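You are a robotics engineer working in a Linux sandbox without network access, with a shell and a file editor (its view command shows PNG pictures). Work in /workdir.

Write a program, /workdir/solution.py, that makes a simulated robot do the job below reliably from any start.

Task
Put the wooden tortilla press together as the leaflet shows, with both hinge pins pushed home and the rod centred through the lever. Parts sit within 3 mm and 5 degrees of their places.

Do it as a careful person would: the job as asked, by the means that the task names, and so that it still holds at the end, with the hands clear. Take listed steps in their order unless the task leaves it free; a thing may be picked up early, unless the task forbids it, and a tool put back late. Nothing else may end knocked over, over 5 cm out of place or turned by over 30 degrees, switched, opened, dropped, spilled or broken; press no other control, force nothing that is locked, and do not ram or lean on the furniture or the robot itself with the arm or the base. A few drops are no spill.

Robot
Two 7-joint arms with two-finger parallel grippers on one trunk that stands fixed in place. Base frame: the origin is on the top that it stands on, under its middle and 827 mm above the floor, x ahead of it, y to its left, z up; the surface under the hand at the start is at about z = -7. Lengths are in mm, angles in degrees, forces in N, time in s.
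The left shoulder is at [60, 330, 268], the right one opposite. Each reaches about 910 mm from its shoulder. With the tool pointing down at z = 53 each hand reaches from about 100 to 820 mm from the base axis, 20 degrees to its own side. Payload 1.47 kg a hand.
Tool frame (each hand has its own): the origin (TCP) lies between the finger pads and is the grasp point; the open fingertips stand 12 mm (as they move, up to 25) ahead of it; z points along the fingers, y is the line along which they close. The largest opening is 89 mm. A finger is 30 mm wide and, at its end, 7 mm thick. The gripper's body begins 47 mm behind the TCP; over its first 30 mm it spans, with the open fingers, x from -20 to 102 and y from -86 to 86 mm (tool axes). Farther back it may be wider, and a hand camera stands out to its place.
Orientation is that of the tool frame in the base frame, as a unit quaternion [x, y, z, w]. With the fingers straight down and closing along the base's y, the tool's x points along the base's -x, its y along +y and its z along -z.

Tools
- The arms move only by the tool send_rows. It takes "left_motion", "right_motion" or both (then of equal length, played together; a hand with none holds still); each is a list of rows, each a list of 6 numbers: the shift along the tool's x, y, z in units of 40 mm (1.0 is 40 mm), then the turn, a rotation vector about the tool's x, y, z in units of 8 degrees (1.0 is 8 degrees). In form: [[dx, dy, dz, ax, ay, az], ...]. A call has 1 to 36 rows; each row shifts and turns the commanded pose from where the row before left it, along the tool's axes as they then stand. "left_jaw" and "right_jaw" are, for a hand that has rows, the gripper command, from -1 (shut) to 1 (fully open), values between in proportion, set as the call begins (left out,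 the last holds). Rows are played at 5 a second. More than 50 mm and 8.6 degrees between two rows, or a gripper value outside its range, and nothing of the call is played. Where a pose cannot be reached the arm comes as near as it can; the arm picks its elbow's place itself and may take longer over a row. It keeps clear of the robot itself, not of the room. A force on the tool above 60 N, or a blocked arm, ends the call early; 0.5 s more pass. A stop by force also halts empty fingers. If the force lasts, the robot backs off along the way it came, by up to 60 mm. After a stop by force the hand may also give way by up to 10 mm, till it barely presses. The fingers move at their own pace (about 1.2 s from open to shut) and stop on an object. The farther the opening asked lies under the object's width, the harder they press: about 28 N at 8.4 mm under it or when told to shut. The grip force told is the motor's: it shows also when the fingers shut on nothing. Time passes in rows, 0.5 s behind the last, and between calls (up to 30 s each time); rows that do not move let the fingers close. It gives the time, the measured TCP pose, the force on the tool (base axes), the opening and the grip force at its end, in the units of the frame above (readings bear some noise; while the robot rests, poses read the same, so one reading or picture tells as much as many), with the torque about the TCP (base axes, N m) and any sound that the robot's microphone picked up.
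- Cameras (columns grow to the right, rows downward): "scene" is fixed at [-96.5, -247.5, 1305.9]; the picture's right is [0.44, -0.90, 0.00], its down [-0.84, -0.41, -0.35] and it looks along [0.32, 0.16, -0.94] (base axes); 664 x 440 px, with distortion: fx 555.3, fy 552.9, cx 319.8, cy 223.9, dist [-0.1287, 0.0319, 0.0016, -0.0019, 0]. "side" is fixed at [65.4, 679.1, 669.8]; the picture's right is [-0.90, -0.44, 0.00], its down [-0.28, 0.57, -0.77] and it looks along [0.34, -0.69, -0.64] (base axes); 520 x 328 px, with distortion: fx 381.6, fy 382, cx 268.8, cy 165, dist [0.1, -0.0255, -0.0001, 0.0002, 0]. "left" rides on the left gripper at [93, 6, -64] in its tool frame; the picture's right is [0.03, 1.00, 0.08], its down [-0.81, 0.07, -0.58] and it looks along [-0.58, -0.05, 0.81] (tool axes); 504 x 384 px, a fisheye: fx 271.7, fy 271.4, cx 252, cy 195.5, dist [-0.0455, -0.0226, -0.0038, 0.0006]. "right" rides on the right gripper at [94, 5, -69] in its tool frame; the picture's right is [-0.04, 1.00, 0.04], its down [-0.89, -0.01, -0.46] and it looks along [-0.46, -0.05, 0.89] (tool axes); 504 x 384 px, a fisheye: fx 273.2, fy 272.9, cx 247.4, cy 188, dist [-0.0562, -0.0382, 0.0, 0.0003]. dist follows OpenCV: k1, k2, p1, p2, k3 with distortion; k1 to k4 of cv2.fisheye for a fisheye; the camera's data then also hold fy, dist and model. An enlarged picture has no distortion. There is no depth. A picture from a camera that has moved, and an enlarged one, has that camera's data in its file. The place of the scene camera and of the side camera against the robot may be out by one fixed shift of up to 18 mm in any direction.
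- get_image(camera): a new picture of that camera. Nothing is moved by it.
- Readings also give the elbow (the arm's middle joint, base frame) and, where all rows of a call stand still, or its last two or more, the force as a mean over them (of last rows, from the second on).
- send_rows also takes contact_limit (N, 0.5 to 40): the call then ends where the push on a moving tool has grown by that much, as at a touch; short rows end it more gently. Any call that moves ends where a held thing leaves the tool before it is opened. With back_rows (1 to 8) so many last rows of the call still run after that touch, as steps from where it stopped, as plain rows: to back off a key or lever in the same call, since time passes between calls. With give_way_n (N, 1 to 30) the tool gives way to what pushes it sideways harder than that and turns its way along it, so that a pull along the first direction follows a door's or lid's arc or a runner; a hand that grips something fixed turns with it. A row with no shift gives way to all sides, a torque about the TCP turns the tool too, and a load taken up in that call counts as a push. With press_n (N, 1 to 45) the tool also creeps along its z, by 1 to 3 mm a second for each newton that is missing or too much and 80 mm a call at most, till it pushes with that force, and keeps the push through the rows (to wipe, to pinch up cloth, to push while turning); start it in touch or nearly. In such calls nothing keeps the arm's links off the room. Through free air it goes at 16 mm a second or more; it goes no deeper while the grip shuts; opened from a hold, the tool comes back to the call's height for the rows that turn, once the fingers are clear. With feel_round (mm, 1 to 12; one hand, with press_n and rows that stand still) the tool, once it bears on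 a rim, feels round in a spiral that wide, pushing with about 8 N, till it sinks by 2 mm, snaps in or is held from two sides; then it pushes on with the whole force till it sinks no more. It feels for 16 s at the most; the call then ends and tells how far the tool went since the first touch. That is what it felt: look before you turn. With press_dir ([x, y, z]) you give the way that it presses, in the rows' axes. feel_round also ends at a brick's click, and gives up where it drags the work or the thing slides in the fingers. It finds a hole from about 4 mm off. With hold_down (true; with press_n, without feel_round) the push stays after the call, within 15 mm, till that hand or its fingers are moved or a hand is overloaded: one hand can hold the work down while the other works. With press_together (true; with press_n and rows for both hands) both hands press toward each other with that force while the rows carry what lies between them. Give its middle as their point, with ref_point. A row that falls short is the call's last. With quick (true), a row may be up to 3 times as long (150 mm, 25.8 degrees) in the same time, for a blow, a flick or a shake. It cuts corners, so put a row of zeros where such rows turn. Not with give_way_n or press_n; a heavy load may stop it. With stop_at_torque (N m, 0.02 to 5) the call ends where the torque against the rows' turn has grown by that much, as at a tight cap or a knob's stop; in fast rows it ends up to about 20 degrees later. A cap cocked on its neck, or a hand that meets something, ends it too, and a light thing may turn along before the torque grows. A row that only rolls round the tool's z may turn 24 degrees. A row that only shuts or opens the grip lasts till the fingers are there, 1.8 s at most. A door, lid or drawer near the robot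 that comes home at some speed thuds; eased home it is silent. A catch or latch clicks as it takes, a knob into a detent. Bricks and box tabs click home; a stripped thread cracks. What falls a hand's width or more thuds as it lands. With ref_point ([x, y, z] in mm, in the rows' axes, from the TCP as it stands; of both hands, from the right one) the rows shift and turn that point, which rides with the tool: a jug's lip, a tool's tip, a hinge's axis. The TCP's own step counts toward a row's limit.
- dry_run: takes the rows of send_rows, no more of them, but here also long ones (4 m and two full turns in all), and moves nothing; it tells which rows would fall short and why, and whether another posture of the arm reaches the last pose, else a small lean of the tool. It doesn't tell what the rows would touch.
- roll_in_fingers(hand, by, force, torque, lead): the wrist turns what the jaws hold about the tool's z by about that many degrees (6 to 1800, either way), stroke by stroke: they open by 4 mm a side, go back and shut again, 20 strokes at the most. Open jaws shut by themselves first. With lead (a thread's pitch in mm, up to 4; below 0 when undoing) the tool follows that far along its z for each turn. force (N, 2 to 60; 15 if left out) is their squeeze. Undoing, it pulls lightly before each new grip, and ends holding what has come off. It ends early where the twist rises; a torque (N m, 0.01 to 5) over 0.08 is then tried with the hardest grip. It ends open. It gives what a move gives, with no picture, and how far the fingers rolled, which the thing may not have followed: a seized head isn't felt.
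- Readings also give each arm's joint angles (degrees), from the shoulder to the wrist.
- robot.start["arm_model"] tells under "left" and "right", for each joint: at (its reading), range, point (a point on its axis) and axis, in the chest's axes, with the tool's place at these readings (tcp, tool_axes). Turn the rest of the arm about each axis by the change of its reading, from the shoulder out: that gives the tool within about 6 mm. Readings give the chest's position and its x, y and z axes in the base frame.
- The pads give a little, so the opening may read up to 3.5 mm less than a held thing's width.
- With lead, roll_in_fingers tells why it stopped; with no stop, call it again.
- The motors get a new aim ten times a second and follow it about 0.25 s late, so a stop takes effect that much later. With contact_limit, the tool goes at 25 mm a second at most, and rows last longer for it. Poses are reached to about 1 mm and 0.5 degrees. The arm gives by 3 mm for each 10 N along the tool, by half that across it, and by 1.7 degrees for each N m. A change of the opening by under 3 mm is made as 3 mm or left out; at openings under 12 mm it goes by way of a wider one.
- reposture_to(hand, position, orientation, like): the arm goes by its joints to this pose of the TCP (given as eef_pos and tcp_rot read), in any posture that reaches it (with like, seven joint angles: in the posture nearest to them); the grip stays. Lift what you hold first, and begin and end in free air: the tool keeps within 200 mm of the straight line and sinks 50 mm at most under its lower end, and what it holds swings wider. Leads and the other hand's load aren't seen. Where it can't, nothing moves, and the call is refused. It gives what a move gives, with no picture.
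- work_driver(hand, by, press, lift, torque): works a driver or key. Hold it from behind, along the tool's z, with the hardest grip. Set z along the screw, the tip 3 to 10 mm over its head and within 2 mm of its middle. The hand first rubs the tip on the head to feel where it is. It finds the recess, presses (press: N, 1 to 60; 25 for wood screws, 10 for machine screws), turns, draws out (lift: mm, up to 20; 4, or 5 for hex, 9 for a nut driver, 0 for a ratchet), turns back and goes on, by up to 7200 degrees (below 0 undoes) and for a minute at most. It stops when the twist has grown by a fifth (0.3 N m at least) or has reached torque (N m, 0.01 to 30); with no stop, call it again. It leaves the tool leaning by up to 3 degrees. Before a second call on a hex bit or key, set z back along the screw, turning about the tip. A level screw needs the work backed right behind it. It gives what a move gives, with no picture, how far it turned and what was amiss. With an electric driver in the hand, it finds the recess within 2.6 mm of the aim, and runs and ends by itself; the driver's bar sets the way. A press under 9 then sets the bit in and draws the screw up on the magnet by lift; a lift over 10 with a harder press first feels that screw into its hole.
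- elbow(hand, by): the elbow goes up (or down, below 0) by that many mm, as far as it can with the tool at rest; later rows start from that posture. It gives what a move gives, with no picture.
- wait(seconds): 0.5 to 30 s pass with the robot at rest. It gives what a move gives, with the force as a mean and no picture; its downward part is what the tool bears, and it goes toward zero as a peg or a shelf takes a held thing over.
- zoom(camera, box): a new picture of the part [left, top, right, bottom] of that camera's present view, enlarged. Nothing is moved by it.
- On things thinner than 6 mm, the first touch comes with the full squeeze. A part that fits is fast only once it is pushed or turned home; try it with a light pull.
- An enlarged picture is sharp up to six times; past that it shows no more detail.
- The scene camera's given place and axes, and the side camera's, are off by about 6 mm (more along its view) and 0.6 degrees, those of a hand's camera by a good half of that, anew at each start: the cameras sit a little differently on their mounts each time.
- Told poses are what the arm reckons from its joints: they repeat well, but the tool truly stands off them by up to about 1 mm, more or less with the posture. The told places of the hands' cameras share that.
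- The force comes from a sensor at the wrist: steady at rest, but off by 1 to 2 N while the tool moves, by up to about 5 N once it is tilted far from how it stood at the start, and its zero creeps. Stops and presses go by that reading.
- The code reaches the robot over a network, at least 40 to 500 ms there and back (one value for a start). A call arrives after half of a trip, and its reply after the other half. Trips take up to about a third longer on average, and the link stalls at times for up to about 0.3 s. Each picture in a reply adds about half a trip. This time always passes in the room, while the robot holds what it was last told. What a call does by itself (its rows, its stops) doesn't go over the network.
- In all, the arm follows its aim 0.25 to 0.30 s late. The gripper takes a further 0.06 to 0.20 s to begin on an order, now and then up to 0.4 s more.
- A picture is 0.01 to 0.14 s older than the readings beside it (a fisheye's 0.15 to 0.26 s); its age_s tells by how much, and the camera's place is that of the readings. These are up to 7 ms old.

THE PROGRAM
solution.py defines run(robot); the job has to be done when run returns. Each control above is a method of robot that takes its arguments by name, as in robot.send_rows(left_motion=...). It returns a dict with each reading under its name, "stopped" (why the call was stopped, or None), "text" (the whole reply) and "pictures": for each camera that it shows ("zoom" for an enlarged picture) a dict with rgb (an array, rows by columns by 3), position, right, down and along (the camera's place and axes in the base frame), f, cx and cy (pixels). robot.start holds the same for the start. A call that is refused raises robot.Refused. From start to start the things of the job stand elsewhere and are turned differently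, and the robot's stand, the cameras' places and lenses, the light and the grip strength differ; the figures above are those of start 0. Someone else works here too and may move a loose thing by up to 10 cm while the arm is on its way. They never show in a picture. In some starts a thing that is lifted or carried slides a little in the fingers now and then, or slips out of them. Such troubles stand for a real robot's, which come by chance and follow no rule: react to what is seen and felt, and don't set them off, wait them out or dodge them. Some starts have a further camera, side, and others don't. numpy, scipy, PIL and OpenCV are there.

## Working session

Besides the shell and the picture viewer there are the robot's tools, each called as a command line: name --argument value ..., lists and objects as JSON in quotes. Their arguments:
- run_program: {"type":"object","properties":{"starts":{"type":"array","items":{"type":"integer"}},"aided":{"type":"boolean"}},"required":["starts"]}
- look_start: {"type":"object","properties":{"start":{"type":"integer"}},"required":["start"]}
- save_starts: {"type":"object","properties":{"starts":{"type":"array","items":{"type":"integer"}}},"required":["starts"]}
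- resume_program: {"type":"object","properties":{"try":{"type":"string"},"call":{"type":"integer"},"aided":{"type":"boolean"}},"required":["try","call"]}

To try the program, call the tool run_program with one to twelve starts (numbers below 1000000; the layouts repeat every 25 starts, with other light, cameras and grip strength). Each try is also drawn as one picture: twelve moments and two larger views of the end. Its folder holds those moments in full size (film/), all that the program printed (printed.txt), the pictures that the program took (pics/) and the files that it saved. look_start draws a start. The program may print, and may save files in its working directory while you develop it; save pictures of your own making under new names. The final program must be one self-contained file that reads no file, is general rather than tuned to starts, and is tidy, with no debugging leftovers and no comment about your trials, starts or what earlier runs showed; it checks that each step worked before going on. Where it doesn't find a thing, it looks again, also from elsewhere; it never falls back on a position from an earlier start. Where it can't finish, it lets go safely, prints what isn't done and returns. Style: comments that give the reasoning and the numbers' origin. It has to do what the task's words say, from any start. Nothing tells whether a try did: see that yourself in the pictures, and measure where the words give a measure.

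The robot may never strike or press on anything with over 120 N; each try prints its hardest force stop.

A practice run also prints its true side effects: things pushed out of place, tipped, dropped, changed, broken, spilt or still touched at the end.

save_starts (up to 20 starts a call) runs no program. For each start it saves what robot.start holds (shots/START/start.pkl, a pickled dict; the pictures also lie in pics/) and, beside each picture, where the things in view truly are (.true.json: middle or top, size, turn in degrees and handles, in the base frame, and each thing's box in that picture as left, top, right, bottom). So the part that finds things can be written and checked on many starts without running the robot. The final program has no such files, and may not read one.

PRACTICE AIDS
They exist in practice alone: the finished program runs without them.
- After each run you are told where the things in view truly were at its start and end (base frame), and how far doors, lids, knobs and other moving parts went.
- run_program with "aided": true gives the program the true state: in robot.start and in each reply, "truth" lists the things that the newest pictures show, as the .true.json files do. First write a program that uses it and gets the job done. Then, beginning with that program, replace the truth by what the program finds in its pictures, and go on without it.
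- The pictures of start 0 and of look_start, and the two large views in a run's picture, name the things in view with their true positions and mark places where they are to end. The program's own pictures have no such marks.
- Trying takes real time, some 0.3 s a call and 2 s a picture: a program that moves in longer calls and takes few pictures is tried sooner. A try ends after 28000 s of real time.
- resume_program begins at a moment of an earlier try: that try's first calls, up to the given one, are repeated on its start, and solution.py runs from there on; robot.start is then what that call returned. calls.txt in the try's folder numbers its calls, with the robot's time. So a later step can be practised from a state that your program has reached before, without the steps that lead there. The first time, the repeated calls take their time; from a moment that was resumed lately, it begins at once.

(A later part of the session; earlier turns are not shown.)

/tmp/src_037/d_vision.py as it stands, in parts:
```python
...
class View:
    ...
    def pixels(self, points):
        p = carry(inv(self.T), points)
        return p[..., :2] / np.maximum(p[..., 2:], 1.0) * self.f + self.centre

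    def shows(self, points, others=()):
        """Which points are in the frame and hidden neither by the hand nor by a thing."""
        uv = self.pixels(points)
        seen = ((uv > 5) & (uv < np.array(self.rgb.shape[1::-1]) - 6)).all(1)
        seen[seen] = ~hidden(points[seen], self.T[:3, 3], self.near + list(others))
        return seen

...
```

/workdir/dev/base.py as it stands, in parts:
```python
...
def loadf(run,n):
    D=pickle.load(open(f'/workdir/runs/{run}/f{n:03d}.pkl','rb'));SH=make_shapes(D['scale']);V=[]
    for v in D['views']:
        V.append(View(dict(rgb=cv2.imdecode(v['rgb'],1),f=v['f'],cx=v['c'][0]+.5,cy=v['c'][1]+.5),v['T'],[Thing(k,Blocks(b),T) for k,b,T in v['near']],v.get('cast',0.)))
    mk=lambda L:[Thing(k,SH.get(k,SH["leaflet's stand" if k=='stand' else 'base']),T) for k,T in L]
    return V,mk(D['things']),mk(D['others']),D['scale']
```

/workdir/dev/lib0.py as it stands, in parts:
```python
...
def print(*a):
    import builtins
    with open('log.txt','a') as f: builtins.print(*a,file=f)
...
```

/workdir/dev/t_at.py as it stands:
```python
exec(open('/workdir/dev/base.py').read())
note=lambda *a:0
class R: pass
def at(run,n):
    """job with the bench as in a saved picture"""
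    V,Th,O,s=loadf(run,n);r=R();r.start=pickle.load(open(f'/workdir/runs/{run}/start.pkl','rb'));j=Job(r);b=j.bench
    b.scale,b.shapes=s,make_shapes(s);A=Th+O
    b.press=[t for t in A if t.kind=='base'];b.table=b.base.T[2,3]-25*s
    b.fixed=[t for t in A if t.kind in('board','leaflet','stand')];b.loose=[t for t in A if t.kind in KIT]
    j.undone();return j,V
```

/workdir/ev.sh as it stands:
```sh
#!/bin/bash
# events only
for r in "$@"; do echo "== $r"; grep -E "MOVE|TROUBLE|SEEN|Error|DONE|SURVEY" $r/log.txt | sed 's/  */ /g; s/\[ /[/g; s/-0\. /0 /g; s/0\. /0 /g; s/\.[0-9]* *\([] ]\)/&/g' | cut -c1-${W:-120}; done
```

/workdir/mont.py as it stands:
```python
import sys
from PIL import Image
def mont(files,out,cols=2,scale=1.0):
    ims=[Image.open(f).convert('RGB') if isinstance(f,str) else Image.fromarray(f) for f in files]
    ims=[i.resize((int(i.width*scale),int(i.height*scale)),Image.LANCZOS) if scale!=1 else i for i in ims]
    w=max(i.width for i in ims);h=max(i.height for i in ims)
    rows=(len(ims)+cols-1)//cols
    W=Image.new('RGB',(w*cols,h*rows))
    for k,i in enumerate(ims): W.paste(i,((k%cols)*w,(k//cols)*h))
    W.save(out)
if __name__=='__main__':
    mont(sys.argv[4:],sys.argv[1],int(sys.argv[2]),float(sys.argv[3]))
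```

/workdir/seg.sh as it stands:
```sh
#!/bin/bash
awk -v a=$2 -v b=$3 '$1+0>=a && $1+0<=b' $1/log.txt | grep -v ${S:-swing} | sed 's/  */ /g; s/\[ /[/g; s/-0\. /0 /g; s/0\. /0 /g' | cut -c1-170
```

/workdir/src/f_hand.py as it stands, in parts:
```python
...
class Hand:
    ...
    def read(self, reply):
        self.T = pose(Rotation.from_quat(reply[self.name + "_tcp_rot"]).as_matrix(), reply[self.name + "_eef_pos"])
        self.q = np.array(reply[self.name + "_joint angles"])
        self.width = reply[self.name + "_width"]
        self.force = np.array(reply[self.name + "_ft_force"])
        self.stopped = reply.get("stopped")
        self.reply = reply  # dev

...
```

```bash
cd /workdir && head -c 600 runs/038_start22/calls.txt; grep -n -E "force on the tool (reached|exceed|rose|above)|60|blocked" runs/038_start22/log.txt | grep -E "stopped|hand\)|: the" | grep -v "changed by" | cut -c1-220 | head; S='-E swing|cand|jaws' bash seg.sh runs/038_start22 1610 1680;  S='-E swing|cand|jaws' bash seg.sh runs/038_start22 1795 1860; python mont.py v/a.jpg 1 1 runs/038_start22/f043_refit.jpg
```

```text
1 1.2 s wait
2 2.4 s wait
3 4.6 s reposture_to
4 7.3 s reposture_to
5 9.3 s reposture_to
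6 10.5 s wait
7 10.6 s zoom
8 10.8 s zoom
9 11.2 s zoom
10 12.4 s reposture_to
11 13.6 s wait
12 13.7 s zoom
13 15.2 s reposture_to
14 16.3 s wait
15 16.5 s zoom
16 18.0 s reposture_to
17 19.2 s wait
18 19.3 s zoom
19 20.6 s reposture_to
20 21.7 s wait
21 21.9 s zoom
22 23.9 s reposture_to
23 25.0 s wait
24 25.2 s zoom
25 26.5 s reposture_to
26 27.6 s wait
27 27.8 s zoom
28 29.2 s reposture_to
29 30.4 s wait
30 30.5 s zoom
31 31.8 s reposture_to
32 33.0 s wait
33 33.1 s zoom
34 35.2 s reposture_to
35 36.4 720:1658   press l 4 {} [-0.  0.  0. -0.  0. -0.] F [0.5 1.2 0.6] nd): the force on the tool passed its limit at 60 N (the reading 1145.8
1613 MOVE pin left 3.23 [172.04 -310.01 38.59] -> [167.84 -298.27 -0.57] False lean 20 20 [-26.57 -3.88 36.5 ] [-0.05 0.94 -0.35] 0
1644 refit pin 2 0.85 1.0 [0.07 1.78 -1.3 -0.17 0.19 1.59]
1644 pic 58
1655 glide l [38. 0.4 104.6 0 0 0 ] err [0.06 0.12 -0.49 0.09 -0.05 -0.01] F [0.3 0.8 0 ] w 0.0 None 1142.4
1658 press l 4 {} [0 0 0 0 0 -0.] F [0.5 1.2 0.6] nd): the force on the tool passed its limit at 60 N (the reading 1145.8
1660 glide l [-40.9 -0.1 -112.9 0 0 0 ] err [-0.07 0.09 0.4 0 0 0 ] F [0.3 0.7 -0.7] w 0.0 None 1147.7
1798 MOVE pin left 4.0 [171.27 -311.51 38.13] -> [167.73 -299.81 -1.12] False lean 20 20 [-26.81 -3.89 36.5 ] [-0.02 0.94 -0.35] 0
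1838 refit pin 2 0.87 1.0 [0.4 1.86 -0.83 -0.24 0.17 2.14]
1838 pic 60
1850 glide l [38. 0.3 104.6 0 0 0 ] err [-0.13 -0.07 0.4 0.11 -0.04 0.07] F [0 1.2 -0.4] w 0.0 None 1302.1
1855 press l 4 {} [3. -34.2 22.8 0.1 0 0.1] F [-0.2 1.2 -0.3] None 1307.2
1857 glide l [-45.8 -0.6 -125.6 0 0 0 ] err [0.07 -1.4 0.35 0 0.11 0 ] F [-0.4 1.6 -0.7] w 0.0 None 1309.1
```

View /workdir/v/a.jpg

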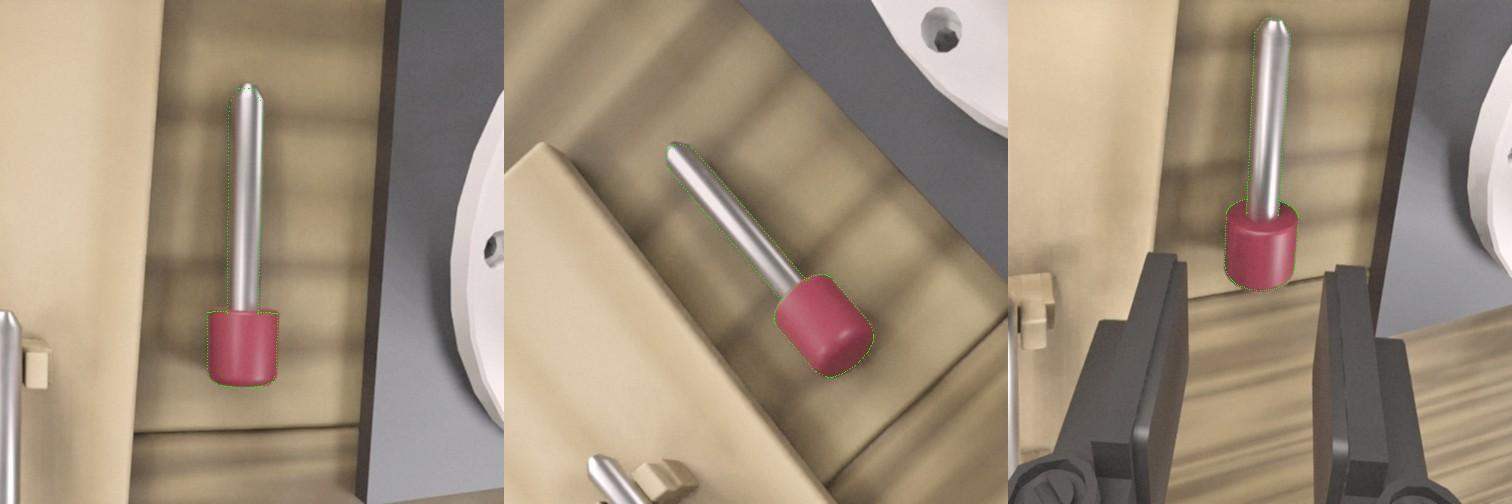

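```bash
cd /workdir && cat > /tmp/q3.py <<'E'
exec(open('/workdir/dev/t_at.py').read())
j,V=at('038_start22',43);b=j.bench;print('table',b.table,[h.shoulder for h in j.hands])
def back(v,u,z):
    r=v.T[:3,:3]@np.r_[(np.array(u)*len(v.rgb)/504-v.centre)/v.f,1];e=v.T[:3,3];return e+r*(z-e[2])/r[2]
for u,z in (((396,2),0),((371,500),0),((383,2),b.table),((359,498),b.table),((453,300),8),((163,2),b.table+9.5),((131,500),b.table+9.5)): print(u,back(V[0],u,z))
ims=[]
for run in ('038_start22','038_start20','038_start21','037_start17'):
    W,_,_,_=loadf(run,1)
    for y in (-330,330,0):
        c=np.array([60.*(y!=0)+40,y,0]);g=np.dstack([*(np.mgrid[110:-110:-1,130:-130:-1]+c[:2,None,None]),np.zeros((220,260))])
        v=max(W,key=lambda v:v.shows(g[::10,::10].reshape(-1,3)).mean())
        u=v.pixels(g).astype('f4');im=cv2.remap(v.rgb,u[...,0],u[...,1],1)
        h=(66,66) if y else (62,62)
        cv2.rectangle(im,(130-h[1],150-h[0]),(130+h[1],150+h[0]),(0,255,0));ims.append(im)
cv2.imwrite('v/a.jpg',np.hstack([np.vstack(ims[i:i+3]) for i in range(0,12,3)])[...,::-1])
E
python /tmp/q3.py
```

```text
table -7.691744664217332 [array([ 59.9 , 330.32, 268.  ]), array([  60.1 , -329.68,  268.  ])]
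(396, 2) [ 141.37 -379.5     0.  ]
(371, 500) [ 138.09 -265.85    0.  ]
(383, 2) [ 140.66 -380.04   -7.69]
(359, 498) [ 137.94 -263.67   -7.69]
(453, 300) [ 123.86 -319.11    8.  ]
(163, 2) [ 194.06 -377.87    1.81]
(131, 500) [ 206.69 -275.      1.81]
```

View /workdir/v/a.jpg

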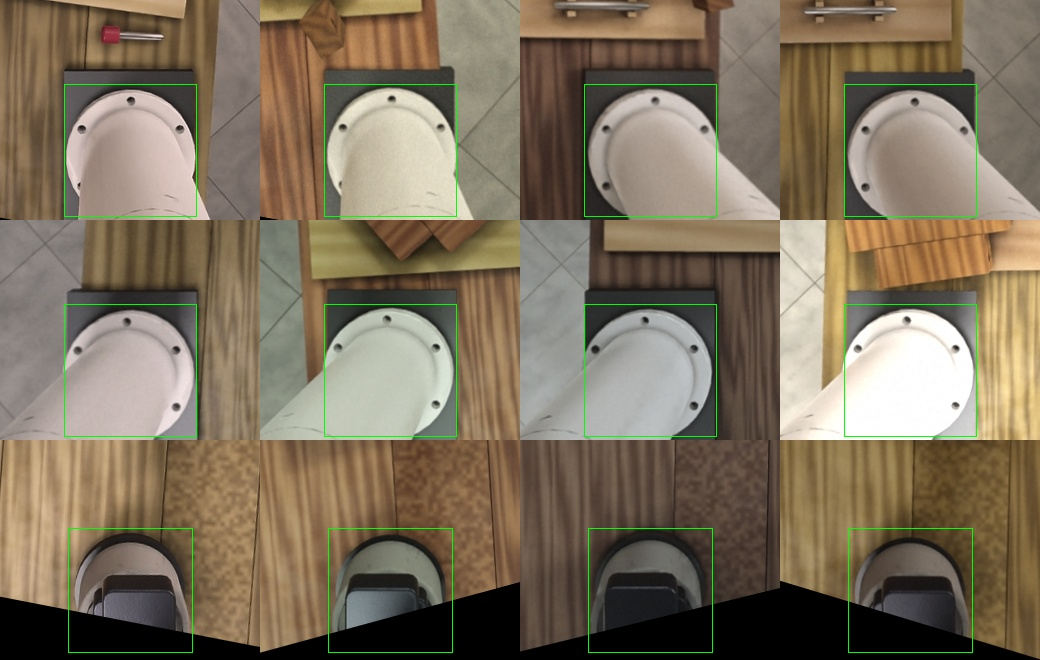

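```bash
cd /workdir && W=170 bash ev.sh runs/038_start13 | sed -n 9,42p; S='-E swing|cand|pic' bash seg.sh runs/038_start13 1765 1830; grep "in hand pin" runs/038_start13/log.txt
```

```text
 699 MOVE pin left 4.18 [420.66 271.95 28.67] -> [450.35 83.73 42.8 ] True lean 9 15 [-21.18 0 19.8 ] [-0.97 0 -0.26] 33.8614
 845 SEEN pin [15.05 1.04 1.83]
 846 MOVE pin left 0.63 [447.83 128.48 58.05] -> [452.07 65.7 43.28] True lean 2 0 [-47.35 0 17.33] [-1. 0 -0.] 0
 943 SEEN pin [1.19 0 0.58]
 946 MOVE pin right 4.93 [362.37 -382.42 32.99] -> [461. -81.39 43.42] True lean 17 15 [-21.77 -6.44 24.02] [-0.97 0.07 -0.25] 33.8614
1049 TROUBLE Trouble('the pin has turned in the fingers')
1053 MOVE pin right 0.59 [362.22 -383.6 33.67] -> [360.61 -363.75 7.28] False lean 17 17 [-21.63 -6.52 24.14] [-0.97 0.06 -0.25] 0
1080 SEEN pin None
1083 MOVE pin right 4.3 [363.01 -380.43 33.33] -> [460.09 -80.84 42.22] True lean 16 0 [-18.01 -6.43 23.99] [-1. 0 -0.] 33.8614
1118 TROUBLE Lost('a part slipped out of the fingers')
1247 SURVEY 2 missing []
1250 MOVE pin right 5.36 [367.26 -385.72 33.7 ] -> [460.62 -82.04 42.94] True lean 19 15 [-21.77 -6.44 24.02] [-0.97 0.07 -0.25] 33.8614
1290 TROUBLE Trouble('the pin lies otherwise than thought')
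1306 SEEN finally short post [0.56 0 0.61]
1306 SEEN finally short post [0.89 0 0.26]
1307 SEEN finally plate [0.97 0 0.12]
1307 SEEN finally pin [1.04 0 0.3 ]
1310 MOVE pin right 5.13 [368.33 -381.34 33.37] -> [460.33 -80.82 42.62] True lean 17 0 [-18.01 -6.43 23.99] [-1. 0 -0.] 33.8614
1402 TROUBLE Trouble('the pin has turned in the fingers')
1406 MOVE pin right 0.51 [368.47 -380.39 31.88] -> [365.53 -364.66 6.28] False lean 17 17 [-17.6 -6.47 23.66] [-1. 0 0.01] 0
1433 SEEN pin None
1435 MOVE pin right 4.41 [367.95 -380.89 33.27] -> [459.99 -80.19 42.34] True lean 17 0 [-18.01 -6.43 23.99] [-1. 0 -0.] 33.8614
1524 TROUBLE Trouble('the pin has turned in the fingers')
1529 MOVE pin right 1.78 [367.85 -380.63 32.58] -> [365.02 -364.42 6.69] False lean 16 16 [-18.17 -6.44 23.86] [-1. 0 -0.] 0
1555 SEEN pin None
1556 MOVE pin right 4.54 [366.96 -384.58 34.01] -> [460.46 -82.42 42.45] True lean 17 15 [-21.77 -6.44 24.02] [-0.97 0.07 -0.25] 33.8614
1657 TROUBLE Trouble('the pin has turned in the fingers')
1662 MOVE pin right 1.04 [366.78 -384.57 32.54] -> [364.95 -364.47 6.72] False lean 17 17 [-21.99 -6.37 23.44] [-0.97 0.06 -0.24] 0
1686 SEEN pin None
1702 SEEN finally short post [0.18 0 0.66]
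1702 SEEN finally short post [0.81 0 0.09]
1703 SEEN finally plate [0.9 0 0.11]
1703 SEEN finally pin [0.85 0 0.17]
1705 MOVE pin right 5.16 [367.46 -381.46 33.12] -> [460.54 -81.01 42.53] True lean 16 15 [-18.01 -6.43 23.99] [-1. 0 -0.] 33.8614
1775 press l 38 {'give_way_n': 2, 'hold_down': True} [0.6 0.1 6.5 -0.7 0 0.1] F [0.8 -0.3 37.8] None 1166.5
1779 in hand pin 0.66 1.003 [-0.01 -0.05 -0.08 0 -0.04 0.15]
1779 glance 22
1781 refit press 1 0.84 [-0.36 0.36 0.03 0 0 0.06]
1785 glide r [-4.4 -0.4 0.2 0 0 -0.2] err [-0.21 -0.53 0.42 -0.05 -0.14 -0.03] F [0.7 -0.6 -0.4] w 17.7 None 1169.2
1788 glide r [-8. 0.1 -0.1 0 0 0 ] err [1.97 -0.51 0.14 -0.2 0.05 0.18] F [0.3 -4.5 0.3] w 17.7 None 1170.4
1792 glide r [-8. 0.1 -0.2 0 0 0 ] err [7.15 -0.01 2.06 -0.39 0.74 0.5 ] F [1.9 -10.7 -0.7] w 17.1 None 1171.6
1795 glide r [-6.2 -0.2 -0.6 0 0 0 ] err [9.27 0.37 2.7 -0.48 1.01 0.72] F [1.7 -13.6 -0.8] w 17.1 None 1172.8
1798 glide r [-5.1 -0.2 -0.6 0 0 0 ] err [8.43 0.53 1.83 -0.56 0.9 0.57] F [1. -13.9 -0.3] w 17.1 None 1173.8
1801 SLIP at [455.2 -101.4 67.9] 0.0 stopped in row 2 (right hand): the held thing left the tool; the commanded pose is now the measured one
1810 press l 1 {'give_way_n': 2} [-7.3 -5.7 -0.3 0.7 -1.1 0 ] F [0.5 -0.4 0.9] None 1178.3
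1813 glide l [-1.3 0 -66.3 0 0 0 ] err [0.57 0.33 -0.47 0 0.11 0 ] F [1. 0.1 0.6] w 0.0 None 1179.5
1824 TROUBLE Lost('stopped in row 1 (right hand): the held thing left the tool; the commanded pose is now the measured one')
1830 glide r [-0.1 -22.5 -84.2 0 0 0 ] err [-0.52 0.37 0.32 -0.17 -0.01 -0.08] F [0.6 -0.4 -0.5] w 0.0 None 1188.5
 753 in hand pin 0.92 1.002 [ 0.93 -0.13  0.16  0.   -0.06 -0.04]
 787 in hand pin 0.92 1.002 [ 0.06  0.03 -0.03 -0.   -0.03  0.01]
 996 in hand pin 1.02 1.0 [-0.17  0.05 -0.04  0.01 -0.05  0.38]
1031 in hand pin -0.03 1.0 [ 2.14 -0.08  7.73  0.01  0.   -0.02]
1058 in hand pin 1.0 0.998 [ 0.07  0.03  0.06 -0.   -0.    0.03]
1347 in hand pin 0.96 1.002 [ 0.14  0.14 -0.53 -0.04 -0.7  -0.07]
1384 in hand pin 0.05 1.001 [-0.02 -0.03  0.07  0.01 -0.24 -0.18]
1410 in hand pin 1.05 0.999 [ 0.05  0.04  0.02 -0.   -0.   -0.01]
1473 in hand pin 0.96 1.0 [-0.02  0.05 -0.01 -0.   -0.   -0.04]
1506 in hand pin 0.07 1.0 [ -0.04   0.04   6.52  -0.02 -16.09  -0.24]
1534 in hand pin 1.01 1.0 [ 0.01 -0.01  0.    0.   -0.02 -0.  ]
1602 in hand pin 1.02 1.001 [ 0.05  0.07 -0.27  0.06 -0.61  0.31]
1639 in hand pin -0.1 1.0 [ 2.11  0.16  7.76 -0.01  0.    0.01]
1666 in hand pin 0.98 1.0 [ 0.03  0.05  0.01 -0.01 -0.01 -0.11]
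1746 in hand pin 0.94 1.004 [-0.18  0.08 -0.12 -0.   -0.03 -0.15]
1779 in hand pin 0.66 1.003 [-0.01 -0.05 -0.08  0.   -0.04  0.15]
```

```bash
cd /workdir && W=170 bash ev.sh runs/038_start20 | sed -n 9,28p; S='-E swing|cand|pic' bash seg.sh runs/038_start20 845 900;  S='-E swing|cand|pic|jaws' bash seg.sh runs/038_start20 1040 1260; grep "cand pin" runs/038_start20/log.txt
```

```text
 601 MOVE pin left 6.83 [472.5 388.06 36.72] -> [193.26 88.82 49.79] True lean 6 30 [-17.36 0 20.29] [-1. 0 -0.] 33.7282
 651 TROUBLE Trouble('the pin lies otherwise than thought')
 772 MOVE pin right 7.33 [426.55 -259.28 40.24] -> [231.62 -66.32 50.51] True lean 16 30 [-17.9 -6.44 24.04] [-1. 0 -0.] 25.7282
 899 TROUBLE Lost('a part slipped out of the fingers')
1039 SURVEY 2 missing []
1041 MOVE pin right 3.32 [251.06 -139.78 49.05] -> [227.88 -50.53 50.23] True lean 20 15 [-47.1 -4.49 16.74] [-1. 0 -0.] 0
1123 TROUBLE Trouble('the fingers came down on the pin')
1137 SEEN pin [42.45 9.15 13.79]
1152 SEEN finally short post [0.2 0 0.1]
1153 SEEN finally short post [1.34 0.83 2.32]
1153 SEEN finally plate [0.34 0 0.09]
1179 SEEN pin None
1196 SEEN pin [42.28 9.24 13.8 ]
1202 MOVE lever right 2.47 [348.4 -143.46 35.69] -> [300 260 17.87] False lean 0 0 [0 0 17.45] [0 1. -0.] 38.652699999999996
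1260 SEEN lever None
1263 MOVE pin right 3.86 [249.91 -139.94 46.76] -> [228.35 -50.38 50.31] True lean 20 14 [-47.1 -4.49 16.74] [-1. 0 -0.] 0
1366 SEEN pin [1.39 0 0.15]
1395 MOVE pin left 7.16 [480.12 387.05 39.81] -> [193.59 90.17 50.01] True lean 24 30 [-17.9 -6.44 24.04] [-1. 0 -0.] 33.7282
1573 SEEN pin [16.64 0 0.29]
1575 MOVE pin left 3.29 [192.4 133.2 65.05] -> [197.75 73.02 50.55] True lean 33 33 [-43.14 8.37 14.5 ] [-0.97 0.13 0.22] 0
 846 jaws 0 0.0 22.0 [0.3 0.1 -0.2] 514.7
 855 BRACE left [190.41 80.86 94.09] 20
 859 glide l [20.5 3.6 57.2 0 0 0 ] err [-0.09 0.14 -0.09 0.07 0.05 0.11] F [0.7 -0.9 0.2] w 0.0 None 525.1
 867 press l 38 {'give_way_n': 2, 'hold_down': True} [2.7 1.6 6.9 -1. 1.6 0.1] F [-3.4 0 38.9] None 529.2
 871 in hand pin 0.94 1.0 [-0.01 -0.06 0.01 0 -0.02 -0.02]
 871 glance 18
 872 refit press 1 0.6 [0.36 -0.06 0.03 0 0 -0.03]
 875 glide r [-4.3 0.1 -0.1 0 0 0.1] err [0.07 0.19 -0.04 -0.1 -0.01 0.2 ] F [-0.2 0.2 -0.2] w 16.8 None 532.2
 878 glide r [-8. 0 0 0 0 -0.] err [1.43 0.02 -0.24 -0.19 0.02 0.38] F [0.9 -2.4 1.1] w 16.8 None 533.5
 881 SLIP at [253.1 -98.1 72.2] 0.0 stopped in row 3 (right hand): the held thing left the tool; the commanded pose is now the measured one
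 883 glide r [0 0 0 0 0 -0.] err [0.02 -0.08 -0.05 -0.01 -0.04 0.16] F [-0.1 0.1 0 ] w 0.0 None 535.5
 886 jaws 25.2 25.0 0.1 [-0.1 0.1 -0.1] 537.0
 892 press l 1 {'give_way_n': 2} [-4.3 -6.8 1. 0.9 -0.2 -0.4] F [0 -0.2 3.1] None 539.8
 893 glide l [-21.2 -4.1 -64. 0 0 0 ] err [0.23 -0.47 0.62 -0.15 0.1 -0.09] F [0.7 -0.9 0.1] w 0.0 None 541.1
 899 TROUBLE Lost('a part slipped out of the fingers')
1041 MOVE pin right 3.32 [251.06 -139.78 49.05] -> [227.88 -50.53 50.23] True lean 20 15 [-47.1 -4.49 16.74] [-1. 0 -0.] 0
1078 BRACE left [191.27 80.41 94.34] 20
1081 glide l [20.4 3.6 57. 0 0 0 ] err [0.01 -0.31 0.59 -0.13 0.04 0.09] F [1. -0.7 0.4] w 0.0 None 697.6
1089 press l 38 {'give_way_n': 2, 'hold_down': True} [2.6 1.6 7.2 -0.8 2.2 0 ] F [-1. 0.6 37.4] None 701.8
1104 glide r [0 -28.2 106.5 0 0 0 ] err [0.17 0.59 -1.51 0.11 -0.14 -0.16] F [-0.3 -0.2 1.1] w 0.0 and): the force on the tool changed by as mu 708.4
1109 press l 1 {'give_way_n': 2} [-4.2 -6.9 0.8 0.9 -0.8 -0.3] F [1.1 -0.7 0.5] None 711.1
1112 glide l [-21.2 -4.3 -63.9 0 0 0 ] err [0.66 -0.04 -0.33 -0.13 0.1 0.02] F [1. -0.7 0.5] w 0.0 None 712.4
1123 TROUBLE Trouble('the fingers came down on the pin')
1128 glide r [0 27.8 -104.9 0 0 0 ] err [0.44 0.02 -0.3 0.2 -0.21 -0.17] F [-0.2 0.2 0.3] w 0.0 None 722.5
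1136 refit press 2 0.66 [0.16 -0.77 0.21 0 0 0.29]
1136 base alone 0.83 [-0.06 -0.08 -0.16 0 0 -0.09]
1137 level 0.18 [-0.4 -1.27 0 0 0 -0.17] free 0.83 [2.25 1.49 -9.16 -0.5 -13.05 -4.45]
1137 refit pin 2 0.83 0.93 [-0.16 -1.37 -2.15 -0.61 -0.15 -2.68]
1137 SEEN pin [42.45 9.15 13.79]
1152 refit press 4 0.61 [-0.46 -0.06 -0.27 0 0 -0.14]
1152 base alone 0.59 [0.16 -0.03 -0.04 0 0 -0.03]
1152 level 0.82 [-0.16 0.11 0 0 0 0.1 ] free 0.83 [-0.27 0.1 0.23 0 -0.08 -0.07]
1152 refit short post 4 0.82 1.0 [0.19 0.32 0 0 0 0.69]
1152 SEEN finally short post [0.2 0 0.1]
1153 level 0.58 [1.62 0.17 0 0 0 -0.23] free 0.76 [1.32 0.22 0.83 -0.24 2.3 0.2 ]
1153 refit short post 4 0.76 1.0 [0.82 0.12 0.83 -0.24 2.3 0.2 ]
1153 SEEN finally short post [1.34 0.83 2.32]
1153 level 0.62 [-0.09 -0.32 0 0 0 -0.09] free 0.61 [-0.02 -0.2 -0.37 0.01 0.02 -0.1 ]
1153 refit plate 4 0.62 1.0 [-0.21 0.03 0 0 0 0.02]
1153 SEEN finally plate [0.34 0 0.09]
1179 refit pin 2 0.95 0.94 [-0.55 -0.14 0.18 0.1 0.09 -0.29]
1179 SEEN pin None
1195 refit press 2 0.8 [-0.31 -0.06 0.26 0 0 0.17]
1195 base alone 0.91 [-0.01 -0.15 0.08 0 0 -0.02]
1196 level 0.2 [0.41 -0.6 0 0 0 1.32] free 0.95 [1.75 1.4 -9.25 -0.53 -13. -4.63]
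1196 refit pin 2 0.95 0.97 [-0.08 -0.03 -0.04 -0.04 0.04 -0.19]
1196 SEEN pin [42.28 9.24 13.8 ]
1202 MOVE lever right 2.47 [348.4 -143.46 35.69] -> [300 260 17.87] False lean 0 0 [0 0 17.45] [0 1. -0.] 38.652699999999996
1216 refit lever 2 0.9 1.0 [0.56 -0.11 0.2 0.01 -0.01 0.3 ]
1225 glide r [0 0 95.5 0 0 0 ] err [-0.27 -0.82 0.53 -0.11 0.11 0.01] F [-0.4 -0.2 0 ] w 38.2 None 823.3
1226 refit lever 3 0.93 1.0 [-0.02 -0.1 -0.06 0 -0.01 -0.11]
1227 glide r [-0.1 0 7.1 0 0 0.1] err [0.02 -0.68 0.18 -0.11 0.11 -0.1 ] F [-0.4 0 0.3] w 38.2 None 826.0
1228 glide r [0 0 22.9 0 0 0 ] err [-0.3 -0.4 0.03 -0.11 0.11 -0.21] F [-0.4 -0.1 0.1] w 38.2 None 827.7
1232 glide r [0 0 -125.1 0 0 0 ] err [-0.38 -0.71 -0.53 -0.1 -0.01 -0.1 ] F [-0.3 0.3 -0.3] w 22.2 None 831.2
1238 in hand lever 0.95 1.0 [-0.02 -0.03 -0.03 0 0.09 0.18]
1239 glide r [0 0 0 0 -0.1 -0.2] err [-0.15 -0.23 0.05 -0.12 0.1 0.18] F [-0.4 -0.1 -0.6] w 22.2 None 836.5
1244 glide r [0 0 113.9 0 0 0 ] err [0.15 -0.13 0.16 -0.12 0.1 0.18] F [-0.6 0.1 -0.3] w 22.2 None 841.8
1248 glide r [0 0 16. 0 0 -0.] err [-0.35 -0.03 -4.04 -0.12 0.1 0.06] F [-0.6 0.2 -0.1] w 22.2 and): the force on the tool changed by as mu 845.0
1250 glide r [0 0 -35. 0 0 -0.] err [-0.45 -0.83 -0.2 -0.12 0.1 0.18] F [-0.5 -0.1 0.1] w 31.6 None 847.4
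1251 glide r [0 0 -88. 0 0 -0.] err [-0.05 -0.23 -0.11 -0.12 0.1 0.06] F [-0.6 -0.1 0.3] w 31.6 None 849.1
1260 refit lever 2 0.89 1.0 [0.27 -0.05 0.18 0 0 0.12]
1260 SEEN lever None
 165   cand pin 2 1.3 0.83 0.5 0.93 False [ 419.1  -244.54   14.41] [-0.11 -0.    0.99]
 165   cand pin 1 1.19 0.81 0.45 0.85 False [482.14 399.64  14.68] [-0.11 -0.    0.99]
1024   cand pin 2 1.79 0.92 0.61 0.93 False [480.62 398.62  10.89] [-0.32  0.    0.95]
1024   cand pin 1 1.51 0.92 0.64 0.9 False [236.   -92.25  43.25] [0.22 0.   0.97]
```

```bash
cd /workdir && grep -A1 -E "in hand pin (-0.03|0.05|0.07|-0.1|0.66) " runs/038_start13/log.txt | grep pic | awk '{printf "runs/038_start13/f%03d_hand.jpg ", $3}' > /tmp/l; cat /tmp/l; python mont.py v/a.jpg 3 0.8 $(cat /tmp/l) runs/037_start13/f033_hand.jpg
cat > /tmp/st.py <<'E'
import re,glob,collections
C=collections.defaultdict(collections.Counter)
for f in sorted(glob.glob('/workdir/runs/03[0-9]_*/log.txt')):
    L=open(f).read().split('MOVE ')
    for m in L[1:]:
        h=m.split('\n')[0]
        if h.startswith('pin') and ' True ' in h and not h.endswith(' 0'):
            v=re.findall(r'\[([^\]]*)\]',h);g=[float(x) for x in v[2].split()];x=[float(a) for a in v[3].split()]
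            key=(round(g[0]/2)*2,round(abs(g[1])/2)*2,round(g[2]),round(x[2]*(1 if x[0]>0 else -1),1))
            pre,_,post=m.partition('BRACE')
            r='slip in drive' if 'SLIP' in post else 'slip before' if 'SLIP' in pre else 'turned' if 'has turned' in m else 'ok' if post else 'other'
            C[key][r]+=1
for k in sorted(C,key=lambda k:(k[1],k[0])): print(k,dict(C[k]))
E
python /tmp/st.py
```

```text
runs/038_start13/f044_hand.jpg runs/038_start13/f063_hand.jpg runs/038_start13/f071_hand.jpg runs/038_start13/f079_hand.jpg runs/038_start13/f092_hand.jpg (-38, 0, 19, 0.3) {'other': 5, 'ok': 30, 'slip before': 4}
(-32, 0, 19, 0.0) {'ok': 18, 'other': 1}
(-32, 0, 18, -0.0) {'slip before': 1, 'ok': 8}
(-28, 0, 21, 0.7) {'other': 1, 'ok': 1}
(-26, 0, 21, -0.3) {'ok': 1}
(-24, 0, 22, 0.5) {'ok': 2}
(-24, 0, 21, 0.5) {'ok': 1}
(-22, 0, 20, 0.3) {'ok': 4}
(-20, 0, 20, 0.3) {'ok': 6}
(-18, 0, 20, 0.0) {'ok': 8, 'other': 2, 'turned': 1}
(-16, 0, 20, 0.0) {'other': 1, 'ok': 2}
(-14, 0, 22, -0.3) {'other': 1}
(-24, 2, 24, 0.5) {'other': 1}
(-18, 4, 24, 0.0) {'ok': 2}
(-32, 6, 23, -0.0) {'other': 3, 'ok': 10, 'turned': 1}
(-26, 6, 26, 0.6) {'other': 1}
(-26, 6, 25, -0.2) {'ok': 1}
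(-26, 6, 26, -0.2) {'ok': 1}
(-24, 6, 26, 0.5) {'other': 1, 'ok': 3}
(-22, 6, 26, -0.5) {'other': 1}
(-22, 6, 24, 0.2) {'ok': 4, 'other': 2, 'slip in drive': 1, 'turned': 2}
(-20, 6, 24, 0.2) {'ok': 4}
(-18, 6, 24, -0.0) {'ok': 2, 'slip before': 2, 'other': 1, 'turned': 2, 'slip in drive': 2}
(-20, 10, 24, 0.1) {'other': 4}
```

View /workdir/v/a.jpg

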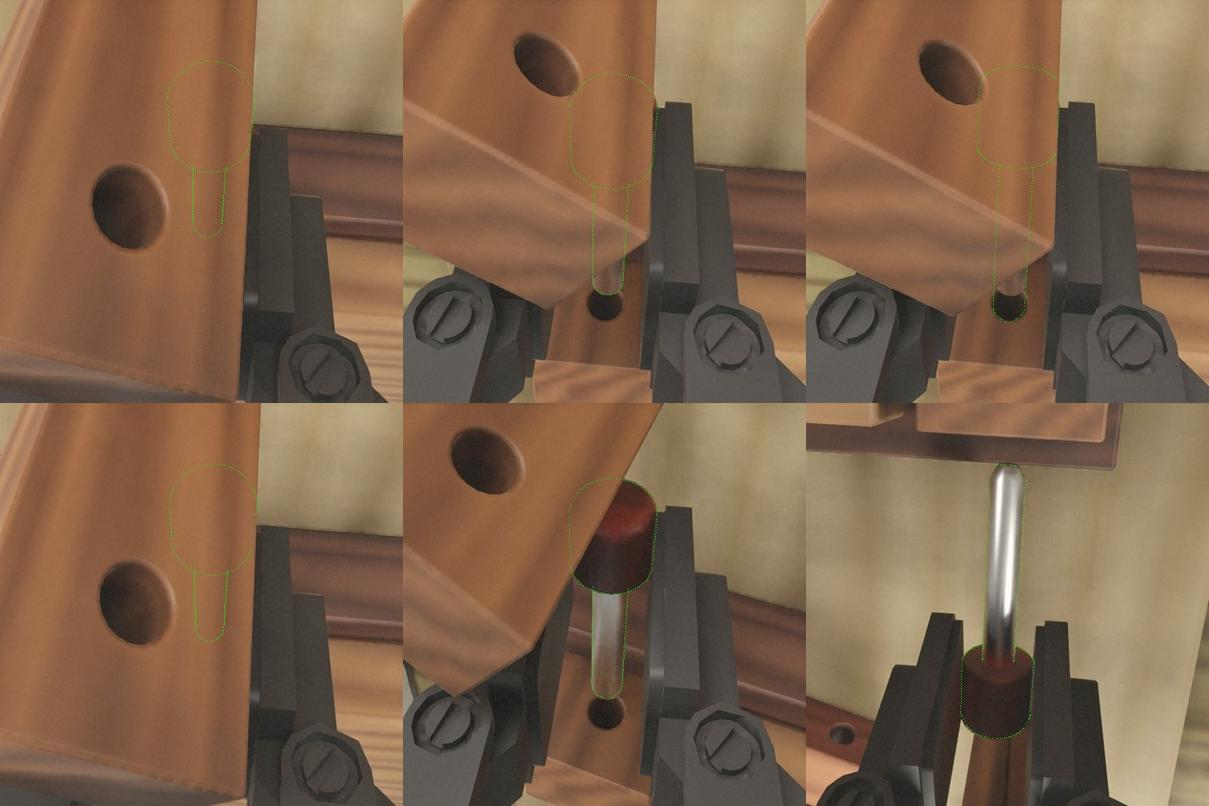

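```bash
cd /workdir && cat src/d_vision.py; grep -n "def hidden" -A22 src/b_shapes.py
```

```text
# ---------------------------------------------------------------------------
# Fitting shapes to the edges in pictures
# ---------------------------------------------------------------------------

def camera_pose(picture):
    axes = np.stack([picture["right"], picture["down"], picture["along"]], 1)
    return pose(Rotation.from_matrix(axes).as_matrix(), picture["position"])


class View:
    """An enlarged (so undistorted) picture from a hand's camera."""

    # Brightness and two colour differences of the logarithm: shade drops out of the last
    # two, and they count double because the wood's grain is mostly in the first.
    MIX = np.array([[0.3, 0.5, 0.2], [2.0, -2.0, 0.0], [0.0, 1.2, -1.2]], np.float32)
    LOG = np.log(np.arange(256, dtype=np.float32) + 15)  # the 15 damps the noise in the dark

    def __init__(self, picture, T, near=(), cast=0.0):
        self.T, self.near, self.f = T, list(near), picture["f"]  # near: the gripper and its load
        self.centre = np.array([picture["cx"], picture["cy"]]) - 0.5  # told from the pixel's corner
        self.rgb, self.cast = np.ascontiguousarray(picture["rgb"], np.uint8), np.float32(cast)

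    def pixels(self, points):
        p = carry(inv(self.T), points)
        return p[..., :2] / np.maximum(p[..., 2:], 1.0) * self.f + self.centre

    def shows(self, points, others=()):
        """Which points are in the frame and hidden neither by the hand nor by a thing."""
        uv = self.pixels(points)
        seen = ((uv > 5) & (uv < np.array(self.rgb.shape[1::-1]) - 6)).all(1)
        seen[seen] = ~hidden(points[seen], self.T[:3, 3], self.near + list(others))
        return seen

    def sample(self, uv):
        grid = uv.reshape(len(uv), -1, 2).astype(np.float32)
        rgb = cv2.remap(self.rgb, grid, None, cv2.INTER_LINEAR, borderMode=cv2.BORDER_REPLICATE)
        return cv2.transform(cv2.LUT(rgb, self.LOG), self.MIX).reshape(uv.shape[:-1] + (3,)) - self.cast


def paints(colours):
    """How red and how grey (steel, paper) colours are, 0 to 1. The first colour difference exceeds
    the second by at most 0.9 in wood and at least 1.1 in the red paint; no wood is colourless."""
    red = np.clip(0.5 + (colours[..., 1] - colours[..., 2] - 1.0) / 0.4, 0, 1)
    grey = np.clip(1.5 - (np.abs(colours[..., 1]) / 2 + np.abs(colours[..., 2])) / 0.25, 0, 1)
    return np.stack([red, grey], -1)


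class Evidence:
    """For points on a shape's outline, how sharp an edge the pictures show at each
    distance across it."""

    def __init__(self, shape, T, views, reach, others=(), most=260):
        self.bin = min(0.1, reach / 30)
        self.across = np.arange(-round(reach / self.bin), round(reach / self.bin) + 1) * self.bin
        parts = [self._look(shape, T, view, reach, others, most) for view in views]
        parts = [p for p in parts if p] or [(np.empty((0, 3)),) * 2 + (np.empty(0), np.empty((0, len(self.across))))]
        self.points, self.normals, self.pixel, self.edges = (np.concatenate(p) for p in zip(*parts))

    def _look(self, shape, T, view, reach, others, most):
        eye = carry(inv(T), view.T[:3, 3])
        lines = shape.outline(eye)
        lines = lines[view.shows(carry(T, lines[:, :3]), others)]
        normals = np.cross(unit(lines[:, :3] - eye), lines[:, 3:])
        keep = np.flatnonzero(np.linalg.norm(normals, axis=1) > 0.25)  # not seen end on
        if len(keep) < 6:
            return None
        keep = keep[np.linspace(0, len(keep) - 1, min(most, len(keep))).astype(int)]
        points, normals = lines[keep, :3], unit(normals[keep])
        uv = view.pixels(carry(T, points))
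        along = unit(view.pixels(carry(T, points + 0.1 * lines[keep, 3:])) - uv)
        across = along[:, ::-1] * [1, -1]
        per_mm = ((view.pixels(carry(T, points + 0.1 * normals)) - uv) * across).sum(1) / 0.1
        across, pixel = across * np.sign(per_mm)[:, None], 1 / np.abs(per_mm)
        span = int(reach / pixel.min()) + 7
        grid = uv[:, None, None] + np.arange(-span, span + 1)[:, None, None] * across[:, None, None] \
            + np.arange(-3, 4, 1.5)[:, None] * along[:, None, None]
        profile = view.sample(grid).mean(2)
        # Grain and shadows are soft: what is as steep at three times the blur is no edge.
        fine, soft = (np.linalg.norm(gaussian_filter1d(profile, blur, axis=1, order=1, mode="nearest"), axis=2)
                      for blur in (0.9, 2.7))
        before, here, after = fine[:, :-2], fine[:, 1:-1], fine[:, 2:]
        i, k = np.nonzero((here >= before) & (here > after))
        bend = np.minimum(before[i, k] - 2 * here[i, k] + after[i, k], -1e-9)
        place = (k + 1 - span + 0.5 * (before[i, k] - after[i, k]) / bend) * pixel[i]
        sharp = np.maximum(here[i, k] - soft[i, k + 1], 0) ** 2
        column = np.round((place - self.across[0]) / self.bin).astype(int)
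        inside = (column >= 0) & (column < len(self.across))
        edges = np.zeros((len(points), len(self.across)), np.float32)
        edges[i[inside], column[inside]] = (sharp / (sharp + 0.02 ** 2))[inside]  # half at a 10 % step
        return points, normals, pixel, edges

    def slopes(self, about):
        """How far each point moves across its edge per mm, per degree and per % of size."""
        arm = self.points - about
        return np.c_[self.normals, np.radians(np.cross(arm, self.normals)), (arm * self.normals).sum(1) / 100]

    def near(self, tolerance):
        return maximum_filter1d(self.edges, 2 * round(tolerance / self.bin) + 1, axis=1)

    def score(self, tolerance):
        """The share of the outline that lies on edges, less the share that would by chance; and
        the same for its worse half by corners, which is low where only a side or two happen to fit."""
        if len(self.points) < 15:
            return 0.0, 0.0
        near = self.near(tolerance)
        chance = near[:, np.abs(self.across) > 2 * tolerance].mean()
        on_edge = (near[:, len(self.across) // 2] - chance) / (1 - chance)
        corner = (self.points > self.points.mean(0)) @ (1, 2, 4)
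        by_corner = np.bincount(corner, on_edge)[corner] / np.bincount(corner)[corner]
        return float(on_edge.mean()), float(np.sort(by_corner)[:len(corner) // 2].mean())

    def search(self, slopes, random):
        """The step, in units of its spread, that puts most points on edges: a cloud of
        guesses that is drawn together round its best."""
        some = np.linspace(0, len(slopes) - 1, min(450, len(slopes))).astype(int)
        moves = (slopes[some] / self.bin).astype(np.float32)
        size = np.sqrt((slopes ** 2).sum(1).mean())
        guesses = random.normal(size=(4000, slopes.shape[1]))
        guesses[0] = 0
        for scatter in (0.4, 0.25, 0.15, 0.08, 0.04):
            tolerance = max(0.6 * scatter * size, 0.7 * np.median(self.pixel))
            table = gaussian_filter1d(self.near(tolerance)[some], tolerance / self.bin / 2, axis=1)
            table[:, [0, -1]] = table.mean(1, keepdims=True)
            columns = guesses.astype(np.float32) @ moves.T + len(self.across) / 2
            columns = np.clip(columns, 0, len(self.across) - 1).astype(np.int32)
            merit = table[np.arange(len(some)), columns].mean(1) - 0.002 * (guesses ** 2).sum(1)
            best = guesses[np.argsort(-merit)[:40]]
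            guesses = np.repeat(best, 30, 0)
            guesses += scatter * random.normal(size=guesses.shape) * random.random((len(guesses), 1))
        return best[0]

    def settle(self, slopes, step, home, window):
        """Robust least squares from `step` onto the nearest edges, held lightly at `home`."""
        rows = np.arange(len(slopes))
        for narrow in (1.0, 0.7, 0.5, 0.4):
            width = np.maximum(window * narrow, self.pixel)
            off = self.across - (slopes @ step)[:, None]
            column = (self.edges * np.exp(-0.5 * (off / width[:, None]) ** 2)).argmax(1)
            found, sharp = self.across[column], self.edges[rows, column]
            for _ in range(3):
                # Neighbouring points err alike, so each counts as if good to 0.5 mm + 2 pixels.
                weight = sharp / (1 + ((found - slopes @ step) / width) ** 2) ** 2 / (0.5 + 2 * self.pixel) ** 2
                step = np.linalg.solve((slopes.T * weight) @ slopes + np.eye(len(step)),
                                       (slopes.T * weight) @ found + home)
        return step


def freedom(T, frame, shifts, turns, size=0.0):
    """Spreads (mm along and degrees about the axes of `frame`, % of size) as the columns
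    of the steps that a shape at pose T may take."""
    axes = T[:3, :3].T @ frame[:3, :3]
    steps = np.zeros((7, 7))
    steps[:3, :3], steps[3:6, 3:6], steps[6, 6] = axes * shifts, axes * turns, size
    return steps


Fit = namedtuple("Fit", "T score worse_half paint size")
FOUND = 0.4  # from near by, a shape that is there scores 0.5 to 0.9, one that is not under 0.35
PAINTED = 0.1  # the least vote on its paint, which runs from -1 to 1


def painted(shape, T):
    """The points at which a shape at a pose shows paint, and which. Steel on end mirrors the table instead."""
    shown = shape.paint[(shape.paint[:, 3] == RED) | (abs(T[2, 0]) < 0.6)]
    return carry(T, shown[:, :3]), shown[:, 3].astype(int)


def paint_votes(points, paint, views, others):
    """For each point the views' votes on whether it shows its paint (1) or not (-1), and how many
    were cast. Red that is seen against another red thing proves nothing."""
    votes, voters, reds = np.zeros(len(points)), 0, [t for t in others if t.kind in ("pin", "lever")]
    for view in views if len(points) else ():
        eye = view.T[:3, 3]
        seen = view.shows(points, others) & ~((paint == RED) & hidden(2 * points - eye, eye, reds))
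        votes += seen * (2 * paints(view.sample(view.pixels(points)))[np.arange(len(points)), paint] - 1)
        voters += seen.sum()
    return votes, voters


def fit(shape, T, views, spread, others=(), about=(0, 0, 0), tolerance=0.6, search=True, most=260):
    """Move a shape from pose T, within `spread` about its point `about`, onto the edges in
    the views. Gives its pose, its scores (0 chance, 1 all edges there) and a size factor."""
    random = np.random.default_rng(0)
    gone, about, size = np.zeros(spread.shape[1]), np.array(about, float), 1.0
    for rough in ([True] if search else []) + [False]:
        reach = 5 * tolerance + (3 * np.abs(spread[:3]).max() + 1.5 * np.abs(spread[3:6]).max()) * rough
        seen = Evidence(shape, T, views, reach, others, most)
        if len(seen.points) < 15:
            return Fit(T, 0.0, 0.0, 0.0, 1.0)
        slopes = seen.slopes(about) @ spread
        step = seen.search(slopes, random) if rough else np.r_[np.zeros(len(gone) - 1), gone[-1]]
        step = seen.settle(slopes, step, -np.r_[gone[:-1], 0], 1.6 * tolerance)
        move = spread @ step
        T, size = T @ pose(at=about) @ nudge(move) @ pose(at=-about), 1 + move[6] / 100
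        gone = np.r_[gone[:-1] + step[:-1], step[-1]]
    votes, voters = paint_votes(*painted(shape, T), views, others)
    score, worse_half = Evidence(shape, T, views, 6 * tolerance, others, most).score(tolerance)
    paint = votes.sum() / max(voters, 1)
    score += 0.15 * paint  # shiny steel has soft edges
    if not len(votes):  # bare wood has no paint to show; steel on end only just passes
        paint = 2 * PAINTED if len(shape.paint) else 1.0
    return Fit(T, score, worse_half, paint, size)


def fit_firmly(shape, T, views, tight, loose, *args, clearly=0.07, **options):
    """A fit within a tight spread, unless a loose one is clearly better: given room that it
    doesn't need, a shape may settle on the wrong one of two close edges."""
    first = fit(shape, T, views, tight, *args, **options)
    second = fit(shape, T, views, loose, *args, **options)
    return second if second.score > first.score + clearly else first


def lengthwise(shape, T, views, others):
    """A round part's sides fit wherever it is along its axis, so slide its first stripe onto its paint."""
    start, end, paint = shape.paint[0, 0] - 1, shape.paint[11, 0] + 1, int(shape.paint[0, 3])
    slides = np.arange(-50, 50, 0.25)
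    votes, _ = paint_votes(carry(T, np.outer(np.arange(start - 50, end + 51, 0.25), X)), paint, views, others)
    merit = np.convolve(votes, np.ones(round((end - start) / 0.25)), "valid")[:len(slides)]
    return T @ shift(slides[np.argmax(gaussian_filter1d(merit, 4) - 0.05 * np.abs(slides))])


def crosswise(shape, found, views, others, **options):
    """The highlight on steel and the edge of its shadow can pass for its sides. Such a fit lies
    a radius aside and misses the paint, so try from either side of it."""
    aside = 3.5 * unit(np.cross(Z, found.T[:3, 0]))
    fits = [fit(shape, pose(at=side * aside) @ found.T, views, freedom(found.T, pose(), 0.7, (0, 0, 1)), others,
                search=False, **options) for side in (-1, 1) if found.paint < PAINTED]
    return max([found] + [f for f in fits if f.paint > 0.7], key=lambda f: f.score + f.paint / 4)


def end_for_end(shape, T, views, others):
    """A post's body fits either way round, so turn the post if its other end shows more of a tenon."""
    tenon, body = Joinery(1, shape.boxes[1:]), Thing("post", Blocks(shape.boxes[:1]), T)
    turned = T @ pose(at=shape.boxes[0].sum(0)) @ turn(X, 180)
    here, there = (Evidence(tenon, P, views, 5, [body, *others]).score(0.8)[0] for P in (T, turned))
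    return turned if there > max(here + 0.15, 0.3) else T
220:def hidden(points, eye, things):
221-    """Which points some things hide. The sight lines begin 2 mm toward the eye, or a
222-    thing's own support would hide its foot."""
223-    lifted = points + 2 * unit(eye - points)
224-    found = np.zeros(len(points), bool)
225-    for thing in things:
226-        found |= thing.hides(lifted, eye)
227-    return found
228-
229-
230-RED, GREY = 0, 1
231-ROUND, FLAT = ("pin", "rod"), ("plate", "lever")
232-CRADLES = np.array([280, -130, 14])  # the middle of the rod in its cradles, on the board
233-
234-
235-@functools.cache
236-def make_shapes(s):
237-    """The press's parts, measured in enlarged pictures. A kit's sizes all go with one
238-    factor s (1 for a 270 mm base). In the finished press all parts have the base's axes:
239-    x across, y toward the hinge, z up. Each origin is the middle of the part's extent."""
240-    return {
241-        "base": Joinery(s, [box(90, 135, 15)], mortises=[
242-            box((side * a, side * b), y, (15, 15)) for side in (-1, 1)
```

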